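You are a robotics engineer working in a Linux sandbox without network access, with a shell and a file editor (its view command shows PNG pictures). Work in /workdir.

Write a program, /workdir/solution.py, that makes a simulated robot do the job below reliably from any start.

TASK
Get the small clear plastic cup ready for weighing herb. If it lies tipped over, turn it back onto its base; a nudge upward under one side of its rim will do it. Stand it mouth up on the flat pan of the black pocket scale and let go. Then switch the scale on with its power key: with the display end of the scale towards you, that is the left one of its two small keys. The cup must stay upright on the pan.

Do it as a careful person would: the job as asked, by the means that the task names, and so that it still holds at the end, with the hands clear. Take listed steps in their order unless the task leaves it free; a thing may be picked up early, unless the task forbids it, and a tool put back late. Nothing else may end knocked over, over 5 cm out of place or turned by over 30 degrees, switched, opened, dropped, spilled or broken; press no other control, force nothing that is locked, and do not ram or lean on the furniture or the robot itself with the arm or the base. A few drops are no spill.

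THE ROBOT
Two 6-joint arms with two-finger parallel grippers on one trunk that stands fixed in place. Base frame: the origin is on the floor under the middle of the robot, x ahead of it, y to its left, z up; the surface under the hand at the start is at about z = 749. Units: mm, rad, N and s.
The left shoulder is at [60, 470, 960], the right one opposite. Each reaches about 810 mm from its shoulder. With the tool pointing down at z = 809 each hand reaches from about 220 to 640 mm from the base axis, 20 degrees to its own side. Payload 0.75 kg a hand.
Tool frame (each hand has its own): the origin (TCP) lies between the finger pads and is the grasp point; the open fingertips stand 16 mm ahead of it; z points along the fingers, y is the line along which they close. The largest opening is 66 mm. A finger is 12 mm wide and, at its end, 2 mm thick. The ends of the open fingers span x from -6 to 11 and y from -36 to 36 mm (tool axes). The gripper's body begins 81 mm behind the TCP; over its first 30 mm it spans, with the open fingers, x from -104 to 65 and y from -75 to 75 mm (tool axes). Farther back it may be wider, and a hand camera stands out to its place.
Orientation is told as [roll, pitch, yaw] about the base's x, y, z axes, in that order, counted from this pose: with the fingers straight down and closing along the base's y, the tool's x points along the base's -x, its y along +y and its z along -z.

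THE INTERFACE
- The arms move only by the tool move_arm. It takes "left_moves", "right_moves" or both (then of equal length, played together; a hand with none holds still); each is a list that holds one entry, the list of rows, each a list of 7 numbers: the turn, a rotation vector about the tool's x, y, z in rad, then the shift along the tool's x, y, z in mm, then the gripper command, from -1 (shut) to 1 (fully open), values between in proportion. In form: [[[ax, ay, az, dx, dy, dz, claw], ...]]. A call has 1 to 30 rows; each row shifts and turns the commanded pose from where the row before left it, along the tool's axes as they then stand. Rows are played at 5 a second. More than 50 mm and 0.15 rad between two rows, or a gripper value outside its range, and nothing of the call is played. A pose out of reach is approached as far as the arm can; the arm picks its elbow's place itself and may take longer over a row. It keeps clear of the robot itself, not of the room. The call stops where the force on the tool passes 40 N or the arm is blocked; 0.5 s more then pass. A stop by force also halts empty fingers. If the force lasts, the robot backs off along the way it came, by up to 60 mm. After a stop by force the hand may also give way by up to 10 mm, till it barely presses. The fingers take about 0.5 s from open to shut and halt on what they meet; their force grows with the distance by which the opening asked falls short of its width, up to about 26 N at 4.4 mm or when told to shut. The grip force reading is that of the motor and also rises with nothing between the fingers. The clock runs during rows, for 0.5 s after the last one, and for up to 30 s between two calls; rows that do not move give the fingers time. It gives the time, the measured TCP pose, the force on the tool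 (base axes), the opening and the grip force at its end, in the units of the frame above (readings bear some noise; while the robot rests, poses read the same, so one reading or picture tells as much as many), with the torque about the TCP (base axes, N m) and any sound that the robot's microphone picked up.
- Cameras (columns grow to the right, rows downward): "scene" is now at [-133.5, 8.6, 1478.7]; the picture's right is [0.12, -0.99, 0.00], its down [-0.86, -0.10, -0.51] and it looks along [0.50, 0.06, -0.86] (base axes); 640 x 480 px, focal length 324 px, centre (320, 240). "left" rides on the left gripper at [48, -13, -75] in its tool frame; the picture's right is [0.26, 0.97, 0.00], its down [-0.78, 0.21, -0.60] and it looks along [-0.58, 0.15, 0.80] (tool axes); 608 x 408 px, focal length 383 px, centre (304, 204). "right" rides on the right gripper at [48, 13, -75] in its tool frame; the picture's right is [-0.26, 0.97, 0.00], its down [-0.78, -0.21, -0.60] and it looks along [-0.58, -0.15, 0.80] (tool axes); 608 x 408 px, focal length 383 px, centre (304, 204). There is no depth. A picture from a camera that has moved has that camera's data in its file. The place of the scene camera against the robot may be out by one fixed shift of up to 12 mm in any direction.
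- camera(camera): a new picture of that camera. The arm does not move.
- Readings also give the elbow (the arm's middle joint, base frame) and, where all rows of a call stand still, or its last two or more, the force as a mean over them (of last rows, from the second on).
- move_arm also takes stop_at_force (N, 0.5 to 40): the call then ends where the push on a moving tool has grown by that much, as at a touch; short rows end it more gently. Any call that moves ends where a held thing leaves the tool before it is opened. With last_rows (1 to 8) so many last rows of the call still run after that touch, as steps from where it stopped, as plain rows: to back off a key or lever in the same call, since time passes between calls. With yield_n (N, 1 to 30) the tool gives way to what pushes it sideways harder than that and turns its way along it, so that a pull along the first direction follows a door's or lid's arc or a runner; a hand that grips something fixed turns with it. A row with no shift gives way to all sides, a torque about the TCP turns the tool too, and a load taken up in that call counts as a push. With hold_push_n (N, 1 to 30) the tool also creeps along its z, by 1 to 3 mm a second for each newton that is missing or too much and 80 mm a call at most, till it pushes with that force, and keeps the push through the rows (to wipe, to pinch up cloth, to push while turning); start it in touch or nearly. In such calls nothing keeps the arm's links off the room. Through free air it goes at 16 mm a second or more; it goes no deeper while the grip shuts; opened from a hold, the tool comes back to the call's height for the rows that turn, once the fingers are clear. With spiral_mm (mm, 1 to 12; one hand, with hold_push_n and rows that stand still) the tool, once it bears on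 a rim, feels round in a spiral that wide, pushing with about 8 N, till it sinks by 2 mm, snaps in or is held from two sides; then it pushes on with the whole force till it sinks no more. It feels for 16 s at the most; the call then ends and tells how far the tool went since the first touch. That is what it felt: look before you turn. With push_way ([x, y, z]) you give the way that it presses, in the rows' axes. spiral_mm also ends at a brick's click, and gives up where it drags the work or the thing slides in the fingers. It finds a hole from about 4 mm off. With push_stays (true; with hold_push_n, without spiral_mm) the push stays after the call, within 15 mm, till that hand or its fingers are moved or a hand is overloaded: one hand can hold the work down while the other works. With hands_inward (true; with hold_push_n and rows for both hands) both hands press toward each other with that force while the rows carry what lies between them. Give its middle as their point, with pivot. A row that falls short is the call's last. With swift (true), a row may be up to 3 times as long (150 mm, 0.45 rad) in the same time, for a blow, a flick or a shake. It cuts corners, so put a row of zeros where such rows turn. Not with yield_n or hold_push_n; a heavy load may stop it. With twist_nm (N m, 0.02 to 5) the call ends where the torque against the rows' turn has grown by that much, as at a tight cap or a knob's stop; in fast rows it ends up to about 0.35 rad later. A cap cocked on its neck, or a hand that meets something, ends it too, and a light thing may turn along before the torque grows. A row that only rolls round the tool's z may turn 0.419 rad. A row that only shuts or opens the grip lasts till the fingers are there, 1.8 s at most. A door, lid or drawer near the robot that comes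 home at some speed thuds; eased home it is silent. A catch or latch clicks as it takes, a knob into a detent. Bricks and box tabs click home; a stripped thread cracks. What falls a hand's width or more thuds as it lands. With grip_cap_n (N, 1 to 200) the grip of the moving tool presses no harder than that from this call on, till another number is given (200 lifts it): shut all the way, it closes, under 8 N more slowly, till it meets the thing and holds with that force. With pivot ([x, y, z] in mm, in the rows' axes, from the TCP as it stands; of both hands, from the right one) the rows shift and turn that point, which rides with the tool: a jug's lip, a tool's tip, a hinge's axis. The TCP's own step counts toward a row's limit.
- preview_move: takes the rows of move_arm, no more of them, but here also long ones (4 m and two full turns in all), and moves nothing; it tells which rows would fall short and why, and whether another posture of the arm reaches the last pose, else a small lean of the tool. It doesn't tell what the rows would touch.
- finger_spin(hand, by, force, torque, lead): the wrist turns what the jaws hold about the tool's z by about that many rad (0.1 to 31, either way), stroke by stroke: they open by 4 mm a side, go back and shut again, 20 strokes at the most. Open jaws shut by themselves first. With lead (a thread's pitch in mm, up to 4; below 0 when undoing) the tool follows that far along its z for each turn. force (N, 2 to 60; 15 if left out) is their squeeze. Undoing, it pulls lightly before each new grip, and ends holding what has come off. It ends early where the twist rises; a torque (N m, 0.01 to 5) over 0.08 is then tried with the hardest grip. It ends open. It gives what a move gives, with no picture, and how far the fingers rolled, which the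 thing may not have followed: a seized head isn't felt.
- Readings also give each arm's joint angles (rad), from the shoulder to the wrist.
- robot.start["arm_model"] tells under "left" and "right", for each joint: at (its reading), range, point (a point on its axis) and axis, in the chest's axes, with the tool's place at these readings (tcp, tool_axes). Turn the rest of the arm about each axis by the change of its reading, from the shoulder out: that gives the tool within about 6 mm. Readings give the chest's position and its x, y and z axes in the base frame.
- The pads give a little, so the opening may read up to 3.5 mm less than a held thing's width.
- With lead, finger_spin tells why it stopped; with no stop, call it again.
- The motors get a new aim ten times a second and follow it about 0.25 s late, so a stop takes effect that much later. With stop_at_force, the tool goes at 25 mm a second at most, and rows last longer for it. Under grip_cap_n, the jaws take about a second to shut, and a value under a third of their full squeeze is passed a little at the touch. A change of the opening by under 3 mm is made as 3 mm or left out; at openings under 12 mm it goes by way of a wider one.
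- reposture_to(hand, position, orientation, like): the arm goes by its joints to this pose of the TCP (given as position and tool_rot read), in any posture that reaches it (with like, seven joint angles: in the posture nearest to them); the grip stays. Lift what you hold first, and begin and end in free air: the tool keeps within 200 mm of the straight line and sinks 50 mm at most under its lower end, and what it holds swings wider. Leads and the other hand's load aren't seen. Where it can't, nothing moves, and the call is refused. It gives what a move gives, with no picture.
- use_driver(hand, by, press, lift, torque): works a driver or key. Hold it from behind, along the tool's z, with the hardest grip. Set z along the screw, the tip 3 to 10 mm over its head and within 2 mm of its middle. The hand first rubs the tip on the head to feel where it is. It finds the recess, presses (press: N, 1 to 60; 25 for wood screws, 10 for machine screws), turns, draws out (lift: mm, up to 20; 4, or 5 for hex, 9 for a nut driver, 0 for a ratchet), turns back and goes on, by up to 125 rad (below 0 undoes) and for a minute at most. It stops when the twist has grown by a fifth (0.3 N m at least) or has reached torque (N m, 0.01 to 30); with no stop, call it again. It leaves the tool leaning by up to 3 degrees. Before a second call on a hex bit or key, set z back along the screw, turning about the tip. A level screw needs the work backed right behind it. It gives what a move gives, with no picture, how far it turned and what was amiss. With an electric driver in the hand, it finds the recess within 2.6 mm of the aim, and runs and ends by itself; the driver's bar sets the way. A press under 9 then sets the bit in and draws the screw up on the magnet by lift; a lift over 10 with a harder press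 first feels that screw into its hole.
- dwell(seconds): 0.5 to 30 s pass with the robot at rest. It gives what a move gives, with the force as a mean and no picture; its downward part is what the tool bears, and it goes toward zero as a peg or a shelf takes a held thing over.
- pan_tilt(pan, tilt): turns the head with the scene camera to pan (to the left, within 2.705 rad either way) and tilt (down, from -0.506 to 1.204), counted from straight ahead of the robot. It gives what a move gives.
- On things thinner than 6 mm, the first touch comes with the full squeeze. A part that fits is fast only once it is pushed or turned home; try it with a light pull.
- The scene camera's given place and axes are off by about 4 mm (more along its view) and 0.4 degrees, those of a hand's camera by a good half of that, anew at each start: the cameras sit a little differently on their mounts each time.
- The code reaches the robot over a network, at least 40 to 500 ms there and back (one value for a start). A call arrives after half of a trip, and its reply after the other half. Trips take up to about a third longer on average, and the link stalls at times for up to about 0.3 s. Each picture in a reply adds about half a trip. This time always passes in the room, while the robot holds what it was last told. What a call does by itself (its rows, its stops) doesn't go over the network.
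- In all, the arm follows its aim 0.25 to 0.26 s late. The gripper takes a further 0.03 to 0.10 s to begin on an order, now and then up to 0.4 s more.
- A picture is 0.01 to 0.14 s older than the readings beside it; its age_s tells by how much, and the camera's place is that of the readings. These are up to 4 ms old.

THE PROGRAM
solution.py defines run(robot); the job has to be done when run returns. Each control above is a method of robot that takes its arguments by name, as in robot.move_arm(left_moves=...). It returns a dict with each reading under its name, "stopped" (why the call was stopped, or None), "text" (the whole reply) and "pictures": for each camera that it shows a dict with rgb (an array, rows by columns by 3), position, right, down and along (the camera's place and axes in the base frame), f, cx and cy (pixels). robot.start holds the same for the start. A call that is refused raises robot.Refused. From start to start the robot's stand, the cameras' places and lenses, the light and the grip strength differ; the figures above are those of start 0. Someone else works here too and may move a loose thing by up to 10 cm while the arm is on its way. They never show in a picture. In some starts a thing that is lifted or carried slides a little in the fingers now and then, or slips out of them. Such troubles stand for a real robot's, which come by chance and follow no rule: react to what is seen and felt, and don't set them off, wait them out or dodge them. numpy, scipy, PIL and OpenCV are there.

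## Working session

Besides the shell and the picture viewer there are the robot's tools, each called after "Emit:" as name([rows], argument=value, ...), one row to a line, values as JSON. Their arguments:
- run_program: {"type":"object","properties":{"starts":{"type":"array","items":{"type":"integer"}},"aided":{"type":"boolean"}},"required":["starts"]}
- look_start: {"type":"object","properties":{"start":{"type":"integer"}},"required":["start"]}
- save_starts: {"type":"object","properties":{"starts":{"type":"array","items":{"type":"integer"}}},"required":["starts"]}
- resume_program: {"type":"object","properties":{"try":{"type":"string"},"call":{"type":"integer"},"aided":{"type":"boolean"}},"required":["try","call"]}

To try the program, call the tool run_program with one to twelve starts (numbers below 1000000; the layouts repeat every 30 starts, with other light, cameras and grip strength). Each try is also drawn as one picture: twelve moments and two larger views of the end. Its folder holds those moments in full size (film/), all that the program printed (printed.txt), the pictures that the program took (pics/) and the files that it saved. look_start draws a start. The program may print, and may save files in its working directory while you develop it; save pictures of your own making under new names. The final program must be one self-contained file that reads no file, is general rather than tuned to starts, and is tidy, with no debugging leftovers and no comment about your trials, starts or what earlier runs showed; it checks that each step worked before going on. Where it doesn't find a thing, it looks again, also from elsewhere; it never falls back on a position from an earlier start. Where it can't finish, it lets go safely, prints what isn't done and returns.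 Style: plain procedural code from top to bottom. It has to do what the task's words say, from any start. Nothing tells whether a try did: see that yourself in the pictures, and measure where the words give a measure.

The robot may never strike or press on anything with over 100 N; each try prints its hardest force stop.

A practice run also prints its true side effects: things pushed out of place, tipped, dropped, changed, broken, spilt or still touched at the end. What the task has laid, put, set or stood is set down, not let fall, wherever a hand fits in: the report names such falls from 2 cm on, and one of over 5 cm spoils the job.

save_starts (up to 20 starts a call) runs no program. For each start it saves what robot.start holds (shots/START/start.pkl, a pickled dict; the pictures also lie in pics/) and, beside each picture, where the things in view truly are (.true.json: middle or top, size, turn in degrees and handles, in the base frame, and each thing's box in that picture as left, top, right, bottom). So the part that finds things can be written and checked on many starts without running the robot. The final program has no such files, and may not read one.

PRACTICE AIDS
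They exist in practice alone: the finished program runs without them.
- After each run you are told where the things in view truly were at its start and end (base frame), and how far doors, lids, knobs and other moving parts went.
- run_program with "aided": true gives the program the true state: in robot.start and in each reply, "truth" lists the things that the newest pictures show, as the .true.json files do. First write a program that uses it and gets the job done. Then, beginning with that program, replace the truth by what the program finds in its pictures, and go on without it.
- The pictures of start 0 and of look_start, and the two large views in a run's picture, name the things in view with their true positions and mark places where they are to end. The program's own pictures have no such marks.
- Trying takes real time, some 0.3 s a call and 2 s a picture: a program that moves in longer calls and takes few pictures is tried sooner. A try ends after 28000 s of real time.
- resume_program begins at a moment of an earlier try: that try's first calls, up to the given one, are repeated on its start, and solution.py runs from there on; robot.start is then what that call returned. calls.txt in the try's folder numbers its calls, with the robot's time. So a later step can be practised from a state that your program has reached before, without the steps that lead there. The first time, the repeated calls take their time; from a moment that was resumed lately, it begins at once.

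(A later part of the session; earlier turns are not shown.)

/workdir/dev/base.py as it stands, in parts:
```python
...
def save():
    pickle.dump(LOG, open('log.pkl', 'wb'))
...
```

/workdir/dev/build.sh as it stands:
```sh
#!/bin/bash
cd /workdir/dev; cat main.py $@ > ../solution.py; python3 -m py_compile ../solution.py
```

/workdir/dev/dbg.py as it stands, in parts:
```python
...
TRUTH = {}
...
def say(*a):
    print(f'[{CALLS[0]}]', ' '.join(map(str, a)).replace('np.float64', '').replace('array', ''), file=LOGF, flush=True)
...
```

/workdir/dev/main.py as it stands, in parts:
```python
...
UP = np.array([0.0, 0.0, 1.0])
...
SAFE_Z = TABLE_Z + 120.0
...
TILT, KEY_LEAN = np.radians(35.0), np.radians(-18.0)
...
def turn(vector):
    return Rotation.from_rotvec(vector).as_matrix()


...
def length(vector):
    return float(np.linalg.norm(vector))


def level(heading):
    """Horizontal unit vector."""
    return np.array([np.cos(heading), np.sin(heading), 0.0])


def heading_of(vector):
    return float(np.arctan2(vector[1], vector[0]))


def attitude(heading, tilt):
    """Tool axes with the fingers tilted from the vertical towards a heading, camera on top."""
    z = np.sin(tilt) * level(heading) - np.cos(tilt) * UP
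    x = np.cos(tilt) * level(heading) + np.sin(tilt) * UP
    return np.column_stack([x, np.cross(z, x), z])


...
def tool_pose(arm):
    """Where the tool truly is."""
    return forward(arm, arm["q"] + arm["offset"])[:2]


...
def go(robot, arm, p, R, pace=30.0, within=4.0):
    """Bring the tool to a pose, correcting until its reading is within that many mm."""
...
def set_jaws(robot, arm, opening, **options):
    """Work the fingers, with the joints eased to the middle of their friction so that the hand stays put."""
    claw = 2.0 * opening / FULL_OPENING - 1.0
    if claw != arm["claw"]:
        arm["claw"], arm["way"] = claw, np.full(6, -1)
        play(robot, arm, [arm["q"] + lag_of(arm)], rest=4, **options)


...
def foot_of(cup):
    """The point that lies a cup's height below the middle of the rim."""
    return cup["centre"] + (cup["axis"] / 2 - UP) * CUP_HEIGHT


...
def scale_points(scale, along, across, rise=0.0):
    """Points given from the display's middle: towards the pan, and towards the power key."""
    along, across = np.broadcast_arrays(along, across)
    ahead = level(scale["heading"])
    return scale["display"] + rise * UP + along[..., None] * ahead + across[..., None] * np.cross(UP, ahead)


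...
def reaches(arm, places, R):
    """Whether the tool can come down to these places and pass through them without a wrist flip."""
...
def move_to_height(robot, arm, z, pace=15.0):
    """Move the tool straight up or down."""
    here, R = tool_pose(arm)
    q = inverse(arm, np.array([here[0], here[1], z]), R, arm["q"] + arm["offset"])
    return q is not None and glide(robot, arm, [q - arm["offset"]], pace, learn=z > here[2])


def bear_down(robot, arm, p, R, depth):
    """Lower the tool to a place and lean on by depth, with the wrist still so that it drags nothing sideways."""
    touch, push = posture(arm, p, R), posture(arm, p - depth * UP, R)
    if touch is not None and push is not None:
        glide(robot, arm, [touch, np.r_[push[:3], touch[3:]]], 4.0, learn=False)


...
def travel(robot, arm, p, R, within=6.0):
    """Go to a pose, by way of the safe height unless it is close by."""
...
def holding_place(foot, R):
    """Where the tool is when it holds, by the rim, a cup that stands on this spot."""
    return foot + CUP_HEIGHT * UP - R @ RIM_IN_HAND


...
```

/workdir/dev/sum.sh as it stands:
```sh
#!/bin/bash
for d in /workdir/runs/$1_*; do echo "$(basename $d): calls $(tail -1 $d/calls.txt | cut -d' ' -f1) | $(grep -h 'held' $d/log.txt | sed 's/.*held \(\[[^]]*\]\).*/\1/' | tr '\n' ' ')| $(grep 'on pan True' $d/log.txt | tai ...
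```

View /workdir/runs/028_start107/film.png

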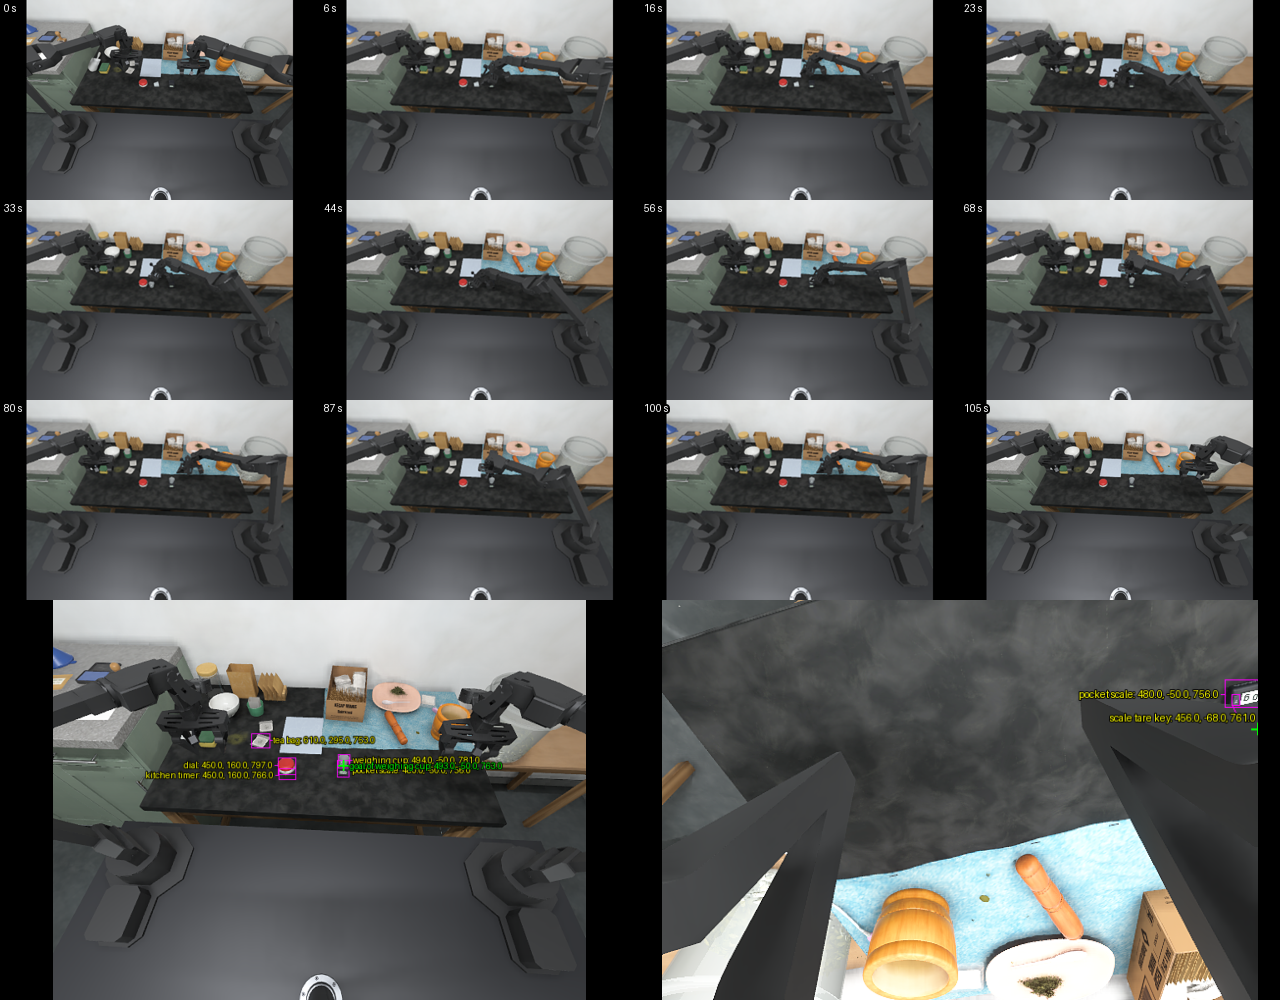

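```bash
cd /workdir; cat > dev/last.sh <<'E'
#!/bin/bash
# montage of the last two hand pictures of each try
cd /workdir; python3 - "$1" <<'P'
import sys,glob
from PIL import Image, ImageDraw
ds=sorted(glob.glob(f'runs/{sys.argv[1]}_*'))
w,h=405,272
im=Image.new('RGB',(w*4,h*((len(ds)+1)//2)))
for j,d in enumerate(ds):
    fs=sorted(f for f in glob.glob(d+'/pics/*.png') if 'scene' not in f)[-2:]
    for k,f in enumerate(fs):
        a=Image.open(f).convert('RGB').resize((w,h),Image.LANCZOS); ImageDraw.Draw(a).text((3,3),f[5:],fill=(255,255,0))
        im.paste(a,(((j%2)*2+k)*w,(j//2)*h))
im.save('/tmp/m.png')
P
E
chmod +x dev/last.sh; dev/last.sh 028
```

```text
(no output)
```

View /tmp/m.png

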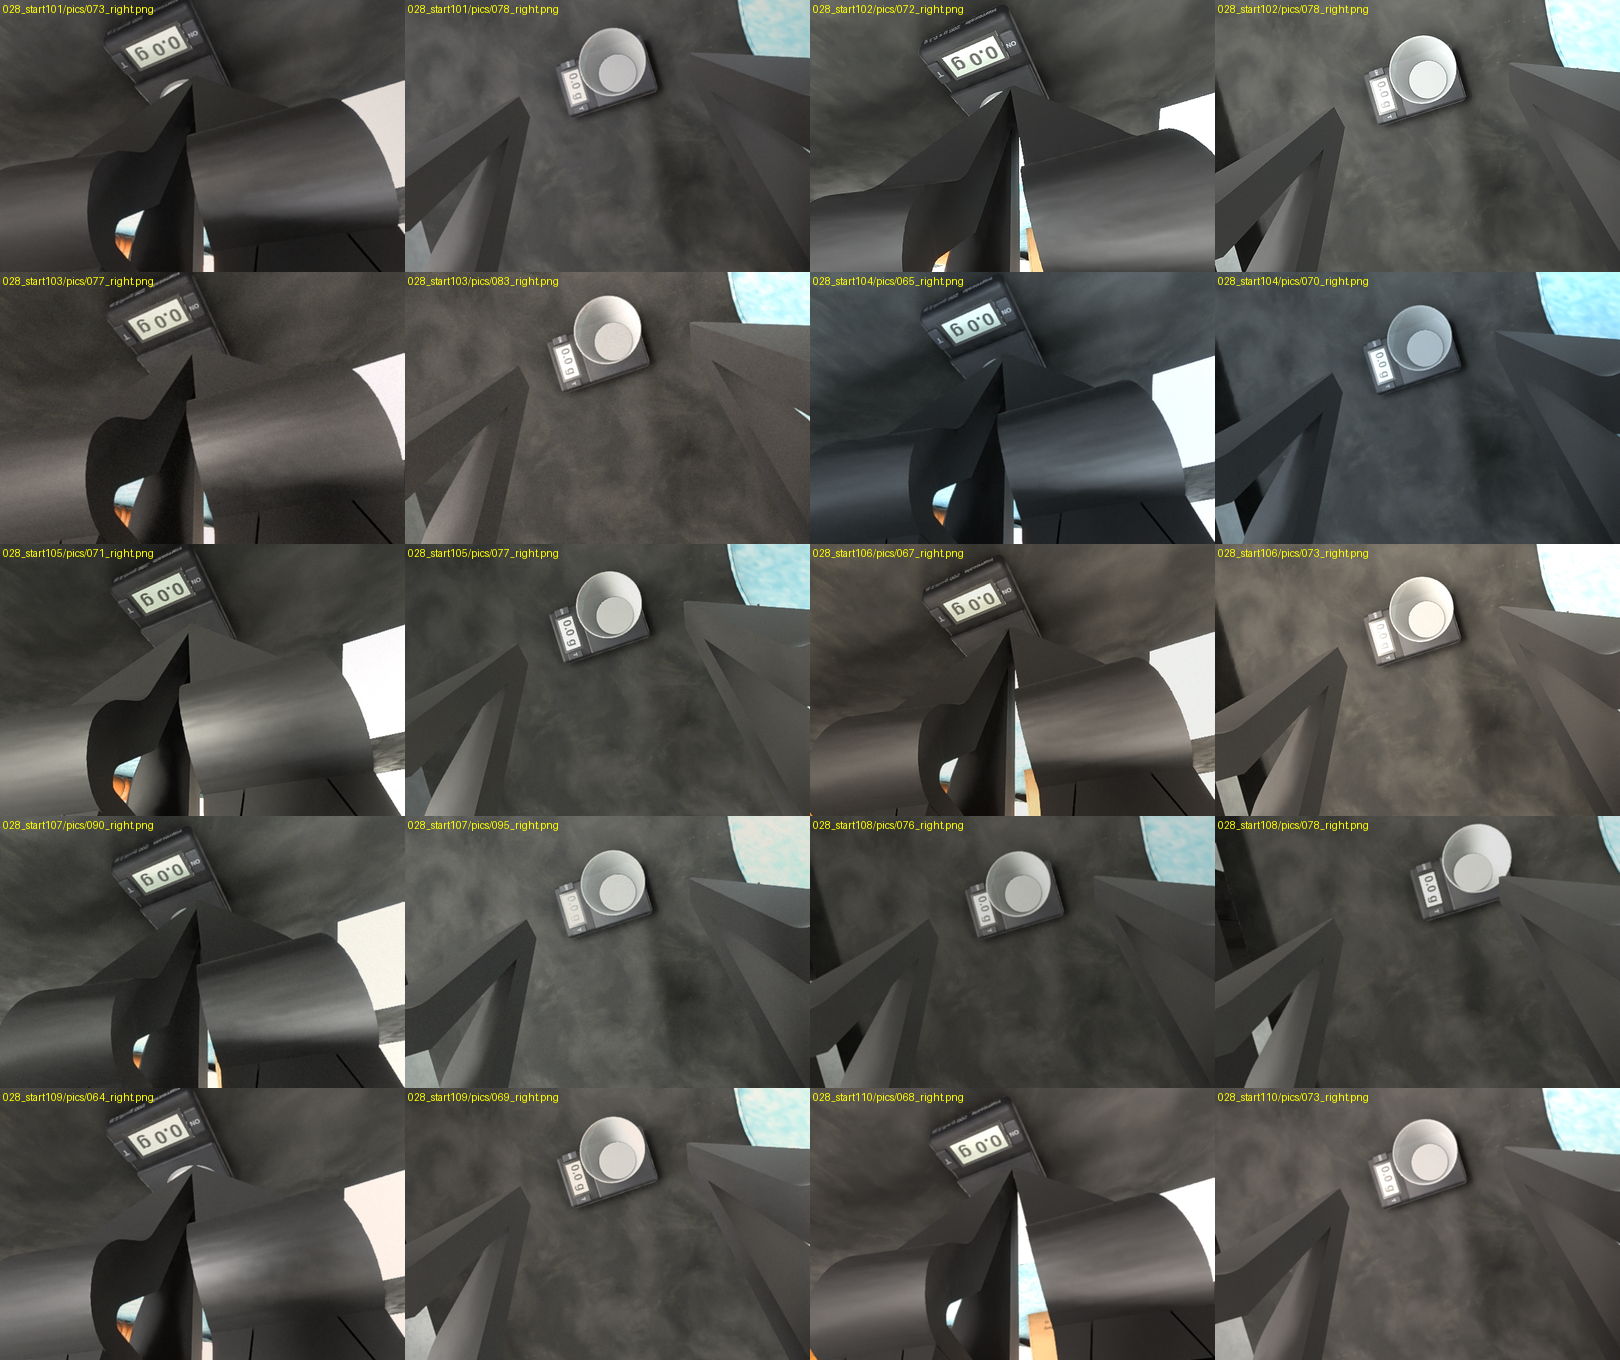

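```bash
cd /workdir; cat > dev/mischief.py <<'E'

# ---- practice only: the robot itself stages a moved thing or a lost grip, then the program goes on with stale beliefs
MODES = __MODES__
STATE = {}
def _seed(robot):
    return np.random.default_rng(int(abs(np.sum(robot.start["pictures"]["scene"]["position"])) * 1000) + __SALT__)
def _free_spot(rng, here, others, lo=50, hi=100):
    while True:
        spot = here + rng.uniform(lo, hi) * level(rng.uniform(-np.pi, np.pi))
        if all(length((spot - np.array(c))[:2]) > r for c, r in others) and 300 < spot[0] < 560:
            return spot
def _centre(name):
    return np.array(TRUTH[name]['centre'], float)
def _shift(robot, arm, p, Rs, goal, spin, opening, cap):
    for R in Rs:
        R2 = turn(spin * UP) @ R
        if reaches(arm, [p], R) and reaches(arm, [goal], R2):
            break
    else:
        say('MISCHIEF not reachable'); return
    set_jaws(robot, arm, opening)
    travel(robot, arm, p + 30 * UP, R, 3.0)
    go(robot, arm, p, R, 10.0, 2.0)
    set_jaws(robot, arm, 0.0, grip_cap_n=cap)
    say('MISCHIEF grip', arm['width'])
    move_to_height(robot, arm, p[2] + 60, 10.0)
    go(robot, arm, goal + 60 * UP, R2, 20.0, 6.0)
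    go(robot, arm, goal + 8 * UP, R2, 10.0, 2.0)
    bear_down(robot, arm, goal, R2, 2.0)
    set_jaws(robot, arm, opening)
    move_to_height(robot, arm, SAFE_Z)
    say('MISCHIEF moved from', p, 'to', goal, 'spin', round(np.degrees(spin)))
def _others(*names):
    radius = {'pocket scale': 78, 'kitchen timer': 68, 'weighing cup': 78}
    return [(_centre(n), radius[n]) for n in names if n in TRUTH]

_right_cup, _move_cup, _carry, _run2 = right_cup, move_cup, carry, run
def right_cup(robot, arms, cup):
    if STATE['mode'] == 'lying' and not STATE.get('done'):
        STATE['done'] = True
        rng = STATE['rng']
        p = cup['centre'] + 3 * UP
        goal = _free_spot(rng, p, _others('pocket scale', 'kitchen timer'))
        _shift(robot, arms[0], p, [attitude(heading_of(-cup['axis']), t) for t in (0.3, 0.5, 0.1)], goal, rng.uniform(-0.5, 0.5), 58.0, 5.0)
    return _right_cup(robot, arms, cup)
def move_cup(robot, arms, cup, scale):
    rng = STATE['rng']
    if STATE['mode'] == 'standing' and not STATE.get('done'):
        STATE['done'] = True
        R = attitude(np.radians(80), TILT)
        p = holding_place(foot_of(cup), R)
        _shift(robot, arms[0], p, [R], _free_spot(rng, p, _others('pocket scale', 'kitchen timer')), 0.0, 58.0, 5.0)
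    if STATE['mode'] == 'scale' and not STATE.get('done'):
        STATE['done'] = True
        p = scale_points(scale, 24.0, 0.0, 8.0)
        goal = _free_spot(rng, p, _others('weighing cup', 'kitchen timer'))
        _shift(robot, arms[0], p, [attitude(scale['heading'] + h, t) for h, t in ((0, 0.05), (np.pi, -0.05))], goal, rng.uniform(-0.4, 0.4), 66.0, 20.0)
    return _move_cup(robot, arms, cup, scale)
def carry(robot, arm, p, R):
    STATE['carries'] = STATE.get('carries', 0) + 1
    if STATE['mode'] == 'drop' and not STATE.get('done') and STATE['carries'] >= STATE['when']:
        STATE['done'] = True
        here = tool_pose(arm)[0]
        _carry(robot, arm, here + STATE['rng'].uniform(0.1, 1.0) * (p - here), R)
        set_jaws(robot, arm, 60.0)
        move_to_height(robot, arm, tool_pose(arm)[0][2] + 12)
        set_jaws(robot, arm, 0.0)
        say('MISCHIEF dropped at', tool_pose(arm)[0], arm['width'])
    return _carry(robot, arm, p, R)
def run(robot):
    rng = STATE['rng'] = _seed(robot)
    STATE['mode'], STATE['when'] = MODES[rng.integers(len(MODES))], rng.integers(1, 3)
    for t in robot.start.get('truth', []): TRUTH[t['name']] = t
    say('MISCHIEF mode', STATE['mode'])
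    _run2(robot)
E
cat > dev/mis.sh <<'E'
#!/bin/bash
cd /workdir; sed "s/__MODES__/$1/; s/__SALT__/${2:-0}/" dev/mischief.py > dev/_mis.py; dev/build.sh dbg.py _mis.py
E
chmod +x dev/mis.sh; dev/mis.sh "['lying']"; sed -i 's/grep -hE "STOP/grep -hE "MISCHIEF|STOP/' dev/sum.sh
```

```text
(no output)
```

Emit:
run_program(starts=[40,41,42,43,44,45], aided=true)

```text
start 40: the program ran to its end; ended at 207 s after 132 calls; force stops 0; side effects: none; picture: runs/029_start40/film.png
truly, at the start (base frame, mm): weighing cup middle [363.0, 14.0, 767.0], turned -158.0 degrees; scale pan top [392.0, -100.0, 763.0], turned -90.0 degrees; scale power key middle [356.0, -82.0, 761.0], slid to -0.0 (shut 0.0, open 1.0); dial middle [350.0, 110.0, 797.0], turned to -0.0 degrees (shut 0.0, open 355.0); kitchen timer middle [350.0, 110.0, 766.0], turned -90.0 degrees; tea bag middle [510.0, 245.0, 753.0]; scale tare key middle [356.0, -118.0, 761.0], slid to -0.0 (shut 0.0, open 1.0); pocket scale middle [380.0, -100.0, 756.0], turned -90.0 degrees; spare plastic liner sheet middle [565.0, 71.0, 749.0], its own corners [[455.0, 156.0, 749.0], [455.0, -14.0, 749.0], [675.0, -14.0, 750.0], [675.0, 156.0, 749.0]], 100% lying open; tea bag middle [600.0, 235.0, 753.0]; sponge middle [515.0, 455.0, 765.0]; open filter bag middle [700.0, 295.0, 784.0]; filling beaker middle [700.0, 295.0, 772.0], turned -90.0 degrees; sealed sachet middle [723.0, -37.0, 797.0], turned -94.0 degrees; sealed sachet middle [722.0, -41.0, 797.0], turned -94.0 degrees; sealed sachet middle [722.0, -45.0, 796.0], turned -94.0 degrees
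truly, at the end (base frame, mm): weighing cup middle [392.0, -99.0, 781.0], turned -138.0 degrees; scale pan top [392.0, -100.0, 763.0], turned -90.0 degrees; dial middle [350.0, 110.0, 797.0], turned to -0.0 degrees (shut 0.0, open 355.0); scale tare key middle [356.0, -118.0, 761.0], slid to -0.0 (shut 0.0, open 1.0); kitchen timer middle [350.0, 110.0, 766.0], turned -90.0 degrees; pocket scale middle [380.0, -100.0, 756.0], turned -90.0 degrees; tea bag middle [510.0, 245.0, 753.0]; sponge middle [515.0, 455.0, 765.0]; wooden pestle middle [613.0, -323.0, 766.0], turned 16.0 degrees; tea bag middle [600.0, 235.0, 753.0]; wooden mortar middle [596.0, -524.0, 805.0], turned -90.0 degrees
truly, parts that move: scale power key slides from 0 (shut) to 1 (open) mm: -0 at the start, -0 to 1 on the way, -0 at the end; dial turns from 0 (shut) to 355 (open) degrees: -0 at the start, -0 to -0 on the way, -0 at the end; scale tare key slides from 0 (shut) to 1 (open) mm: -0 at the start, -0 to -0 on the way, -0 at the end
The cup stands on the pan and the scale is on.

start 41: the program ran to its end; ended at 129 s after 80 calls; force stops 0; side effects: none; picture: runs/029_start41/film.png
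truly, at the start (base frame, mm): weighing cup middle [413.0, 14.0, 767.0], turned -158.0 degrees; scale pan top [442.0, -100.0, 763.0], turned -90.0 degrees; scale power key middle [406.0, -82.0, 761.0], slid to -0.0 (shut 0.0, open 1.0); dial middle [400.0, 110.0, 797.0], turned to -0.0 degrees (shut 0.0, open 355.0); kitchen timer middle [400.0, 110.0, 766.0], turned -90.0 degrees; scale tare key middle [406.0, -118.0, 761.0], slid to -0.0 (shut 0.0, open 1.0); pocket scale middle [430.0, -100.0, 756.0], turned -90.0 degrees; tea bag middle [560.0, 245.0, 753.0]; spare plastic liner sheet middle [615.0, 71.0, 749.0], its own corners [[505.0, 156.0, 749.0], [505.0, -14.0, 749.0], [725.0, -14.0, 750.0], [725.0, 156.0, 749.0]], 100% lying open; tea bag middle [650.0, 235.0, 753.0]
truly, at the end (base frame, mm): weighing cup middle [443.0, -96.0, 781.0], turned -127.0 degrees; scale pan top [443.0, -100.0, 763.0], turned -90.0 degrees; scale power key middle [406.0, -82.0, 761.0], slid to -0.0 (shut 0.0, open 1.0); dial middle [400.0, 110.0, 797.0], turned to -0.0 degrees (shut 0.0, open 355.0); scale tare key middle [406.0, -118.0, 761.0], slid to -0.0 (shut 0.0, open 1.0); kitchen timer middle [400.0, 110.0, 766.0], turned -90.0 degrees; pocket scale middle [430.0, -100.0, 756.0], turned -90.0 degrees; tea bag middle [560.0, 245.0, 753.0]; sponge middle [565.0, 455.0, 765.0]; wooden pestle middle [663.0, -323.0, 766.0], turned 16.0 degrees
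truly, parts that move: scale power key slides from 0 (shut) to 1 (open) mm: -0 at the start, -0 to 1 on the way, -0 at the end; dial turns from 0 (shut) to 355 (open) degrees: -0 at the start, -0 to -0 on the way, -0 at the end; scale tare key slides from 0 (shut) to 1 (open) mm: -0 at the start, -0 to -0 on the way, -0 at the end
The cup stands on the pan and the scale is on.

start 42: the program ran to its end; ended at 101 s after 65 calls; force stops 0; side effects: none; picture: runs/029_start42/film.png
truly, at the start (base frame, mm): weighing cup middle [363.0, 65.0, 767.0], turned -158.0 degrees; scale pan top [393.0, -50.0, 763.0], turned -90.0 degrees; pocket scale middle [380.0, -50.0, 756.0], turned -90.0 degrees; dial middle [350.0, 160.0, 797.0], turned to -0.0 degrees (shut 0.0, open 355.0); kitchen timer middle [350.0, 160.0, 766.0], turned -90.0 degrees; wooden pestle middle [613.0, -273.0, 766.0], turned 16.0 degrees; sealed sachet middle [713.0, -113.0, 797.0], turned -94.0 degrees; sealed sachet middle [713.0, -104.0, 797.0], turned -94.0 degrees; sealed sachet middle [714.0, -131.0, 797.0], turned -94.0 degrees; sealed sachet middle [713.0, -101.0, 796.0], turned -94.0 degrees; sealed sachet middle [714.0, -109.0, 796.0], turned -94.0 degrees; sealed sachet middle [715.0, -135.0, 796.0], turned -94.0 degrees; sealed sachet middle [716.0, -127.0, 796.0], turned -94.0 degrees; sealed sachet middle [716.0, -123.0, 797.0], turned -94.0 degrees; sealed sachet middle [716.0, -118.0, 797.0], turned -94.0 degrees; sealed sachet middle [715.0, -96.0, 797.0], turned -94.0 degrees
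truly, at the end (base frame, mm): weighing cup middle [390.0, -47.0, 781.0], turned -110.0 degrees; scale pan top [393.0, -50.0, 763.0], turned -90.0 degrees; dial middle [350.0, 160.0, 797.0], turned to -0.0 degrees (shut 0.0, open 355.0); kitchen timer middle [350.0, 160.0, 766.0], turned -90.0 degrees; tea bag middle [510.0, 295.0, 753.0]; pocket scale middle [380.0, -50.0, 756.0], turned -90.0 degrees; sponge middle [515.0, 505.0, 765.0]; tea bag middle [600.0, 285.0, 753.0]; wooden mortar middle [596.0, -474.0, 805.0], turned -90.0 degrees; wooden pestle middle [613.0, -273.0, 766.0], turned 16.0 degrees; spare plastic liner sheet middle [565.0, 121.0, 749.0], its own corners [[455.0, 206.0, 749.0], [455.0, 36.0, 749.0], [675.0, 37.0, 750.0], [675.0, 206.0, 749.0]], 100% lying open
truly, parts that move: dial turns from 0 (shut) to 355 (open) degrees: -0 at the start, -0 to -0 on the way, -0 at the end; scale power key slides from 0 (shut) to 1 (open) mm: -0 at the start, -0 to 1 on the way, -0 at the end; scale tare key slides from 0 (shut) to 1 (open) mm: -0 at the start, -0 to -0 on the way, -0 at the end
The cup stands on the pan and the scale is on.

start 43: the program ran to its end; ended at 143 s after 76 calls; force stops 0; side effects: none; picture: runs/029_start43/film.png
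truly, at the start (base frame, mm): weighing cup middle [463.0, 65.0, 767.0], turned -158.0 degrees; scale pan top [493.0, -50.0, 763.0], turned -90.0 degrees; scale power key middle [456.0, -32.0, 761.0], slid to -0.0 (shut 0.0, open 1.0); dial middle [450.0, 160.0, 797.0], turned to -0.0 degrees (shut 0.0, open 355.0); kitchen timer middle [450.0, 160.0, 766.0], turned -90.0 degrees; scale tare key middle [456.0, -68.0, 761.0], slid to -0.0 (shut 0.0, open 1.0); pocket scale middle [480.0, -50.0, 756.0], turned -90.0 degrees; tea bag middle [610.0, 295.0, 753.0]; spare plastic liner sheet middle [665.0, 121.0, 749.0], its own corners [[555.0, 206.0, 749.0], [555.0, 36.0, 749.0], [775.0, 37.0, 750.0], [775.0, 206.0, 749.0]], 100% lying open; tea bag middle [700.0, 285.0, 753.0]
truly, at the end (base frame, mm): weighing cup middle [494.0, -47.0, 781.0], turned -121.0 degrees; scale pan top [493.0, -50.0, 763.0], turned -90.0 degrees; scale power key middle [456.0, -32.0, 761.0], slid to -0.0 (shut 0.0, open 1.0); dial middle [450.0, 160.0, 797.0], turned to -0.0 degrees (shut 0.0, open 355.0); kitchen timer middle [450.0, 160.0, 766.0], turned -90.0 degrees; scale tare key middle [456.0, -68.0, 761.0], slid to -0.0 (shut 0.0, open 1.0); tea bag middle [610.0, 295.0, 753.0]; pocket scale middle [480.0, -50.0, 756.0], turned -90.0 degrees
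truly, parts that move: scale power key slides from 0 (shut) to 1 (open) mm: -0 at the start, -0 to 1 on the way, -0 at the end; dial turns from 0 (shut) to 355 (open) degrees: -0 at the start, -0 to -0 on the way, -0 at the end; scale tare key slides from 0 (shut) to 1 (open) mm: -0 at the start, -0 to -0 on the way, -0 at the end
The cup stands on the pan and the scale is on.

start 44: the program ran to its end; ended at 115 s after 76 calls; force stops 0; side effects: none; picture: runs/029_start44/film.png
truly, at the start (base frame, mm): weighing cup middle [363.0, 15.0, 767.0], turned -158.0 degrees; scale pan top [393.0, -100.0, 763.0], turned -90.0 degrees; scale power key middle [356.0, -82.0, 761.0], slid to -0.0 (shut 0.0, open 1.0); dial middle [350.0, 110.0, 797.0], turned to -0.0 degrees (shut 0.0, open 355.0); kitchen timer middle [350.0, 110.0, 766.0], turned -90.0 degrees; scale tare key middle [356.0, -118.0, 761.0], slid to -0.0 (shut 0.0, open 1.0); pocket scale middle [380.0, -100.0, 756.0], turned -90.0 degrees; tea bag middle [510.0, 245.0, 753.0]; spare plastic liner sheet middle [565.0, 71.0, 749.0], its own corners [[455.0, 156.0, 749.0], [455.0, -14.0, 749.0], [675.0, -13.0, 750.0], [675.0, 156.0, 749.0]], 100% lying open; tea bag middle [600.0, 235.0, 753.0]; wooden pestle middle [613.0, -323.0, 766.0], turned 16.0 degrees
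truly, at the end (base frame, mm): weighing cup middle [393.0, -99.0, 781.0], turned -128.0 degrees; scale pan top [393.0, -100.0, 763.0], turned -90.0 degrees; dial middle [350.0, 110.0, 797.0], turned to -0.0 degrees (shut 0.0, open 355.0); scale tare key middle [356.0, -118.0, 761.0], slid to -0.0 (shut 0.0, open 1.0); kitchen timer middle [350.0, 110.0, 766.0], turned -90.0 degrees; pocket scale middle [381.0, -100.0, 756.0], turned -90.0 degrees; tea bag middle [510.0, 245.0, 753.0]; sponge middle [515.0, 455.0, 765.0]; wooden pestle middle [613.0, -323.0, 766.0], turned 16.0 degrees; tea bag middle [600.0, 235.0, 753.0]; wooden mortar middle [596.0, -524.0, 805.0], turned -90.0 degrees
truly, parts that move: scale power key slides from 0 (shut) to 1 (open) mm: -0 at the start, -0 to 1 on the way, -0 at the end; dial turns from 0 (shut) to 355 (open) degrees: -0 at the start, -0 to -0 on the way, -0 at the end; scale tare key slides from 0 (shut) to 1 (open) mm: -0 at the start, -0 to -0 on the way, -0 at the end
The cup stands on the pan and the scale is on.

start 45: the program ran to its end; ended at 137 s after 86 calls; force stops 0; side effects: none; picture: runs/029_start45/film.png
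truly, at the start (base frame, mm): weighing cup middle [413.0, 15.0, 767.0], turned -158.0 degrees; scale pan top [443.0, -100.0, 763.0], turned -90.0 degrees; dial middle [400.0, 110.0, 797.0], turned to -0.0 degrees (shut 0.0, open 355.0); kitchen timer middle [400.0, 110.0, 766.0], turned -90.0 degrees; pocket scale middle [430.0, -100.0, 756.0], turned -90.0 degrees; wooden pestle middle [663.0, -323.0, 766.0], turned 16.0 degrees; tea bag middle [560.0, 245.0, 753.0]; spare plastic liner sheet middle [615.0, 71.0, 749.0], its own corners [[505.0, 156.0, 749.0], [505.0, -14.0, 749.0], [725.0, -13.0, 750.0], [725.0, 156.0, 749.0]], 100% lying open; wooden mortar middle [646.0, -524.0, 805.0], turned -90.0 degrees; sealed sachet middle [764.0, -181.0, 797.0], turned -94.0 degrees; sealed sachet middle [765.0, -185.0, 796.0], turned -94.0 degrees; sealed sachet middle [763.0, -163.0, 797.0], turned -94.0 degrees; sealed sachet middle [766.0, -177.0, 796.0], turned -94.0 degrees; sealed sachet middle [766.0, -173.0, 797.0], turned -94.0 degrees; sealed sachet middle [766.0, -168.0, 797.0], turned -94.0 degrees; sealed sachet middle [763.0, -154.0, 797.0], turned -94.0 degrees
truly, at the end (base frame, mm): weighing cup middle [443.0, -98.0, 781.0], turned -104.0 degrees; scale pan top [442.0, -100.0, 763.0], turned -90.0 degrees; scale power key middle [406.0, -82.0, 761.0], slid to -0.0 (shut 0.0, open 1.0); dial middle [400.0, 110.0, 797.0], turned to -0.0 degrees (shut 0.0, open 355.0); scale tare key middle [406.0, -118.0, 761.0], slid to -0.0 (shut 0.0, open 1.0); kitchen timer middle [400.0, 110.0, 766.0], turned -90.0 degrees; pocket scale middle [430.0, -100.0, 756.0], turned -90.0 degrees; tea bag middle [560.0, 245.0, 753.0]; sponge middle [565.0, 455.0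, 765.0]
truly, parts that move: dial turns from 0 (shut) to 355 (open) degrees: -0 at the start, -0 to -0 on the way, -0 at the end; scale power key slides from 0 (shut) to 1 (open) mm: -0 at the start, -0 to 1 on the way, -0 at the end; scale tare key slides from 0 (shut) to 1 (open) mm: -0 at the start, -0 to -0 on the way, -0 at the end; sealer jaw turns from 15 (shut) to 0 (open) degrees: 14.7 at the start, 14.7 to 14.7 on the way, 14.7 at the end
The cup stands on the pan and the scale is on.
```

```bash
cd /workdir; dev/sum.sh 029; cut -c1-190 runs/029_start40/log.txt
```

```text
029_start40: calls 132 | [ 2.4 -0.   0.5] |  [-0.5  0.4  0.5] | The cup stands on the pan and the scale is on. 
[0] MISCHIEF mode lying
[17] MISCHIEF grip 36.1
[23] MISCHIEF moved from [364.7  13.8 771.1] to [429.1  45.2 771.1] spin -23
[27]   cup None true ([427.0, 48.0, 767.0], 80, 177.0)
[31]   cup None true ([427.0, 48.0, 767.0], 80, 177.0)
[44]   scale None true ([380.0, -100.0, 756.0], 0, -90.0)
[51]   cup None true ([435.0, 78.0, 766.0], 0, -138.0)
[51] picked None 57.2
[55]   scale None true ([380.0, -100.0, 756.0], 0, -90.0)
[61]   cup None true ([435.0, 78.0, 766.0], 0, -138.0)
[61] picked None 57.0
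[65]   scale None true ([380.0, -100.0, 756.0], 0, -90.0)
[71]   cup None true ([435.0, 78.0, 766.0], 0, -138.0)
[71] picked None 57.0
[75]   scale None true ([380.0, -100.0, 756.0], 0, -90.0)
[81]   cup None true ([435.0, 78.0, 766.0], 0, -138.0)
[81] picked None 57.0
[85]   scale None true ([380.0, -100.0, 756.0], 0, -90.0)
[91]   cup None true ([435.0, 78.0, 766.0], 0, -138.0)
[91] picked None 57.0
[95]   scale None true ([380.0, -100.0, 756.0], 0, -90.0)
029_start41: calls 80 | [ 4.5 -0.1 -0.3] |  [0.5 3.5 0.5] | The cup stands on the pan and the scale is on. 
[0] MISCHIEF mode lying
[18] MISCHIEF grip 37.0
[26] MISCHIEF moved from [409.5  10.4 767.8] to [310.1  14.9 767.8] spin -8
[43]   scale None true ([430.0, -100.0, 756.0], 0, -90.0)
029_start42: calls 65 | [ 0.1 -0.2  1.6] |  [-2.9  1.8  0.6] | The cup stands on the pan and the scale is on. 
[0] MISCHIEF mode lying
[12] MISCHIEF not reachable
[22]   scale None true ([380.0, -50.0, 756.0], 0, -90.0)
029_start43: calls 76 | [-1.1  0.2 -0.5] |  [1.7 1.7 0.2] | The cup stands on the pan and the scale is on. 
[0] MISCHIEF mode lying
[12] MISCHIEF not reachable
[24]   scale None true ([480.0, -50.0, 756.0], 0, -90.0)
029_start44: calls 76 | [ 2.4 -0.3  1.1] |  [-0.2 -0.1  0.7] | The cup stands on the pan and the scale is on. 
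[0] MISCHIEF mode lying
[18] MISCHIEF grip 34.8
[24] MISCHIEF moved from [363.4  16.5 771.8] to [335.3 -28.5 771.8] spin -17
[28]   cup None true ([333.0, -30.0, 767.0], 80, -176.0)
029_start45: calls 86 | [ 1.4 -0.4 -2.2] |  [0.8 1.5 0.4] | The cup stands on the pan and the scale is on. 
[0] MISCHIEF mode lying
[18] MISCHIEF grip 36.3
[25] MISCHIEF moved from [414.1  16.7 769.9] to [335.1 -23.5 769.9] spin 11
[44]   scale None true ([430.0, -100.0, 756.0], 0, -90.0)
[47]   scale None true ([430.0, -100.0, 756.0], 0, -90.0)
[49]   scale None true ([430.0, -100.0, 756.0], 0, -90.0)
[0] MISCHIEF mode lying
[10] calibrated right [ 0.   0.2 -0.2 -0.8  0.3 -0.7] 751.0 [-2.2 -0.3  4.1]
[10] choose seek 159 ('right', 85)
[12]   cup (([364.7,  13.8, 768.1]), -83, 0.17, 1.0, 1.0) true ([363.0, 14.0, 767.0], 80, -158.0)
[17] MISCHIEF grip 36.1
[21]   bore [ 0.7  0.6 -0.1]
[23] MISCHIEF moved from [364.7  13.8 771.1] to [429.1  45.2 771.1] spin -23
[23] choose right_cup 159 ('right', 97)
[27]   cup None true ([427.0, 48.0, 767.0], 80, 177.0)
[27] choose seek 159 ('right', 85)
[31]   cup None true ([427.0, 48.0, 767.0], 80, 177.0)
[32] choose seek 159 ('right', 85)
[34]   cup (([430.8,  46.4, 769.6]), -107, 0.18, 0.97, 0.68) true ([427.0, 48.0, 767.0], 80, 177.0)
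[34] choose right_cup 159 ('right', 73)
[38]   cup (([430.2,  46.3, 768.1]), -107, 0.17, 1.0, 0.69) true ([427.0, 48.0, 767.0], 80, 177.0)
[41] choose seek 184 ('right', 85)
[44]   cup (([437.9,  75.9, 768.9]), -19, 1.0, 0.8, 1.0) true ([435.0, 78.0, 766.0], 0, -138.0)
[44]   scale None true ([380.0, -100.0, 756.0], 0, -90.0)
[45] choose seek 153 ('right', 85)
[47]   scale (([ 357.6, -100.8,  764.3]), 0.2, False) true ([380.0, -100.0, 756.0], 0, -90.0)
[47] on pan False [ 43.8 176.6 -13.9]
[47] choose move_cup 153 ('right', 85)
[51]   cup None true ([435.0, 78.0, 766.0], 0, -138.0)
[51] picked None 57.2
[53] choose seek 163 ('right', 85)
[55]   cup (([437.7,  76.2, 769.1]), 4, 1.0, 0.79, 1.0) true ([435.0, 78.0, 766.0], 0, -138.0)
[55]   scale None true ([380.0, -100.0, 756.0], 0, -90.0)
[55] choose seek 149 ('right', 85)
[57]   scale (([ 357.9, -100.5,  763.5]), 0.2, False) true ([380.0, -100.0, 756.0], 0, -90.0)
[57] on pan False [ 43.3 176.6 -12.9]
[57] choose move_cup 149 ('right', 85)
[61]   cup None true ([435.0, 78.0, 766.0], 0, -138.0)
[61] picked None 57.0
[63] choose seek 163 ('right', 85)
[65]   cup (([437.9,  75.9, 768.9]), 11, 1.0, 0.79, 1.0) true ([435.0, 78.0, 766.0], 0, -138.0)
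[65]   scale None true ([380.0, -100.0, 756.0], 0, -90.0)
[65] choose seek 156 ('right', 85)
[67]   scale (([ 358. , -100.7,  763.9]), 0.2, False) true ([380.0, -100.0, 756.0], 0, -90.0)
[67] on pan False [ 43.4 176.5 -13.5]
[67] choose move_cup 156 ('right', 85)
[71]   cup None true ([435.0, 78.0, 766.0], 0, -138.0)
[71] picked None 57.0
[73] choose seek 168 ('right', 85)
[75]   cup (([437.9,  76.1, 768.9]), -19, 1.0, 0.79, 1.0) true ([435.0, 78.0, 766.0], 0, -138.0)
[75]   scale None true ([380.0, -100.0, 756.0], 0, -90.0)
[75] choose seek 154 ('right', 85)
[77]   scale (([ 358. , -100.5,  764.3]), 0.2, False) true ([380.0, -100.0, 756.0], 0, -90.0)
[77] on pan False [ 43.4 176.5 -14. ]
[77] choose move_cup 154 ('right', 85)
[81]   cup None true ([435.0, 78.0, 766.0], 0, -138.0)
[81] picked None 57.0
[83] choose seek 166 ('right', 85)
[85]   cup (([437.8,  76.2, 769.1]), -1, 1.0, 0.79, 1.0) true ([435.0, 78.0, 766.0], 0, -138.0)
[85]   scale None true ([380.0, -100.0, 756.0], 0, -90.0)
[85] choose seek 150 ('right', 85)
[87]   scale (([ 357.8, -100.5,  763.1]), 0.2, False) true ([380.0, -100.0, 756.0], 0, -90.0)
[87] on pan False [ 43.6 176.7 -12.4]
[87] choose move_cup 150 ('right', 85)
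[91]   cup None true ([435.0, 78.0, 766.0], 0, -138.0)
[91] picked None 57.0
[93] choose seek 165 ('right', 85)
[95]   cup (([437.9,  76.1, 769. ]), -18, 1.0, 0.79, 1.0) true ([435.0, 78.0, 766.0], 0, -138.0)
[95]   scale None true ([380.0, -100.0, 756.0], 0, -90.0)
[95] choose seek 145 ('right', 85)
[97]   scale (([ 358. , -100.6,  764.1]), 0.3, False) true ([380.0, -100.0, 756.0], 0, -90.0)
[97] on pan False [ 43.4 176.6 -13.6]
[97] choose move_cup 145 ('right', 85)
[101]   cup (([437.8,  76.6, 767.8]), -100, 1.0, 0.8, 1.0) true ([435.0, 78.0, 766.0], 0, -138.0)
[105] picked [437.8  76.6 750.3] 38.9
[108]   scale (([ 357.9, -100.3,  763.7]), 0.2, False) true ([380.0, -100.0, 756.0], 0, -90.0)
[110]   held [ 2.4 -0.   0.5] 38.3 ([394.0, -98.0, 796.0], 1, -138.0)
[113]   bore [-0.6 -0.2 -1.6]
[115] choose seek 160 ('right', 85)
[118]   cup (([ 394.1, -100.2,  783.2]), 53, 1.0, 1.0, 1.0) true ([392.0, -99.0, 781.0], 0, -138.0)
[118]   scale (([ 358. , -100.7,  763.6]), 0.2, False) true ([380.0, -100.0, 756.0], 0, -90.0)
[118] on pan True [-0.4  0.4  1.1]
[118] choose switch_on 160 ('right', 170)
[122]   scale (([ 357.6, -102.7,  762.6]), 0.3, False) true ([380.0, -100.0, 756.0], 0, -90.0)
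[124]   bore [-0.2 -0.3 -1.6]
[125]   lifted [360.5 -84.6 786.9]
[127]   scale (([ 357.4, -102.7,  762.7]), 0.3, True) true ([380.0, -100.0, 756.0], 0, -90.0)
[127] choose seek 246 ('right', 85)
[131]   cup (([394. , -99.9, 783.3]), 46, 1.0, 1.0, 1.0) true ([392.0, -99.0, 781.0], 0, -138.0)
[131]   scale (([ 357.9, -100.4,  764.4]), 0.1, True) true ([380.0, -100.0, 756.0], 0, -90.0)
[131] on pan True [-0.5  0.4  0.5]
```

```bash
cd /workdir; cat dev/show.py; cat dev/load.py; python3 dev/show.py 029_start40:27,31,34,44,51,101
```

```text
exec(open('/workdir/dev/load.py').read())
from PIL import Image, ImageDraw
def load(run):
    out=[]
    for n,arm,v,truth in pickle.load(open(f'/workdir/runs/{run}/views.pkl','rb')):
        v['rgb']=v['rgb'].astype(np.float32); v['grey']=v['rgb'].mean(axis=2); v['free']=finger_mask(v); v['smooth']=blurred(v['grey'],0.8)
        v['dark']=dark_limit(v) if 'dark_limit' in globals() else v['dark']
        out.append((n,arm,v,truth))
    return out
def sheet(items,path='/tmp/m.png',cols=3):
    W=Image.new('RGB',(608*cols,408*((len(items)+cols-1)//cols)))
    for i,(im,label) in enumerate(items):
        im=Image.fromarray(im.astype(np.uint8)); ImageDraw.Draw(im).text((4,4),label,fill=(255,255,0)); W.paste(im,((i%cols)*608,(i//cols)*408))
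    W.save(path)
def marked(v,cup=None):
    im=np.ascontiguousarray(v['rgb'].astype(np.uint8))
    cs=cv2.findContours((v['free']>0).astype(np.uint8),cv2.RETR_LIST,cv2.CHAIN_APPROX_NONE)[0]
    cv2.drawContours(im,cs,-1,(0,120,255),1)
    if cup:
        for p in project(v,cup_rings(cup)): cv2.circle(im,tuple(int(round(x)) for x in p),1,(255,0,0),-1)
    return im
if __name__=='__main__':
    items=[]
    for spec in sys.argv[1:]:
        run,ns=spec.split(':'); ns=[int(x) for x in ns.split(',')]
        for n,arm,v,truth in load(run):
            if n in ns: items.append((marked(v),f'{run} {n} dark {v["dark"]:.0f}'))
    sheet(items)
import pickle,sys,time,types,glob
exec(open('/workdir/dev/main.py').read())
np.set_printoptions(suppress=True,precision=1,linewidth=200)
```

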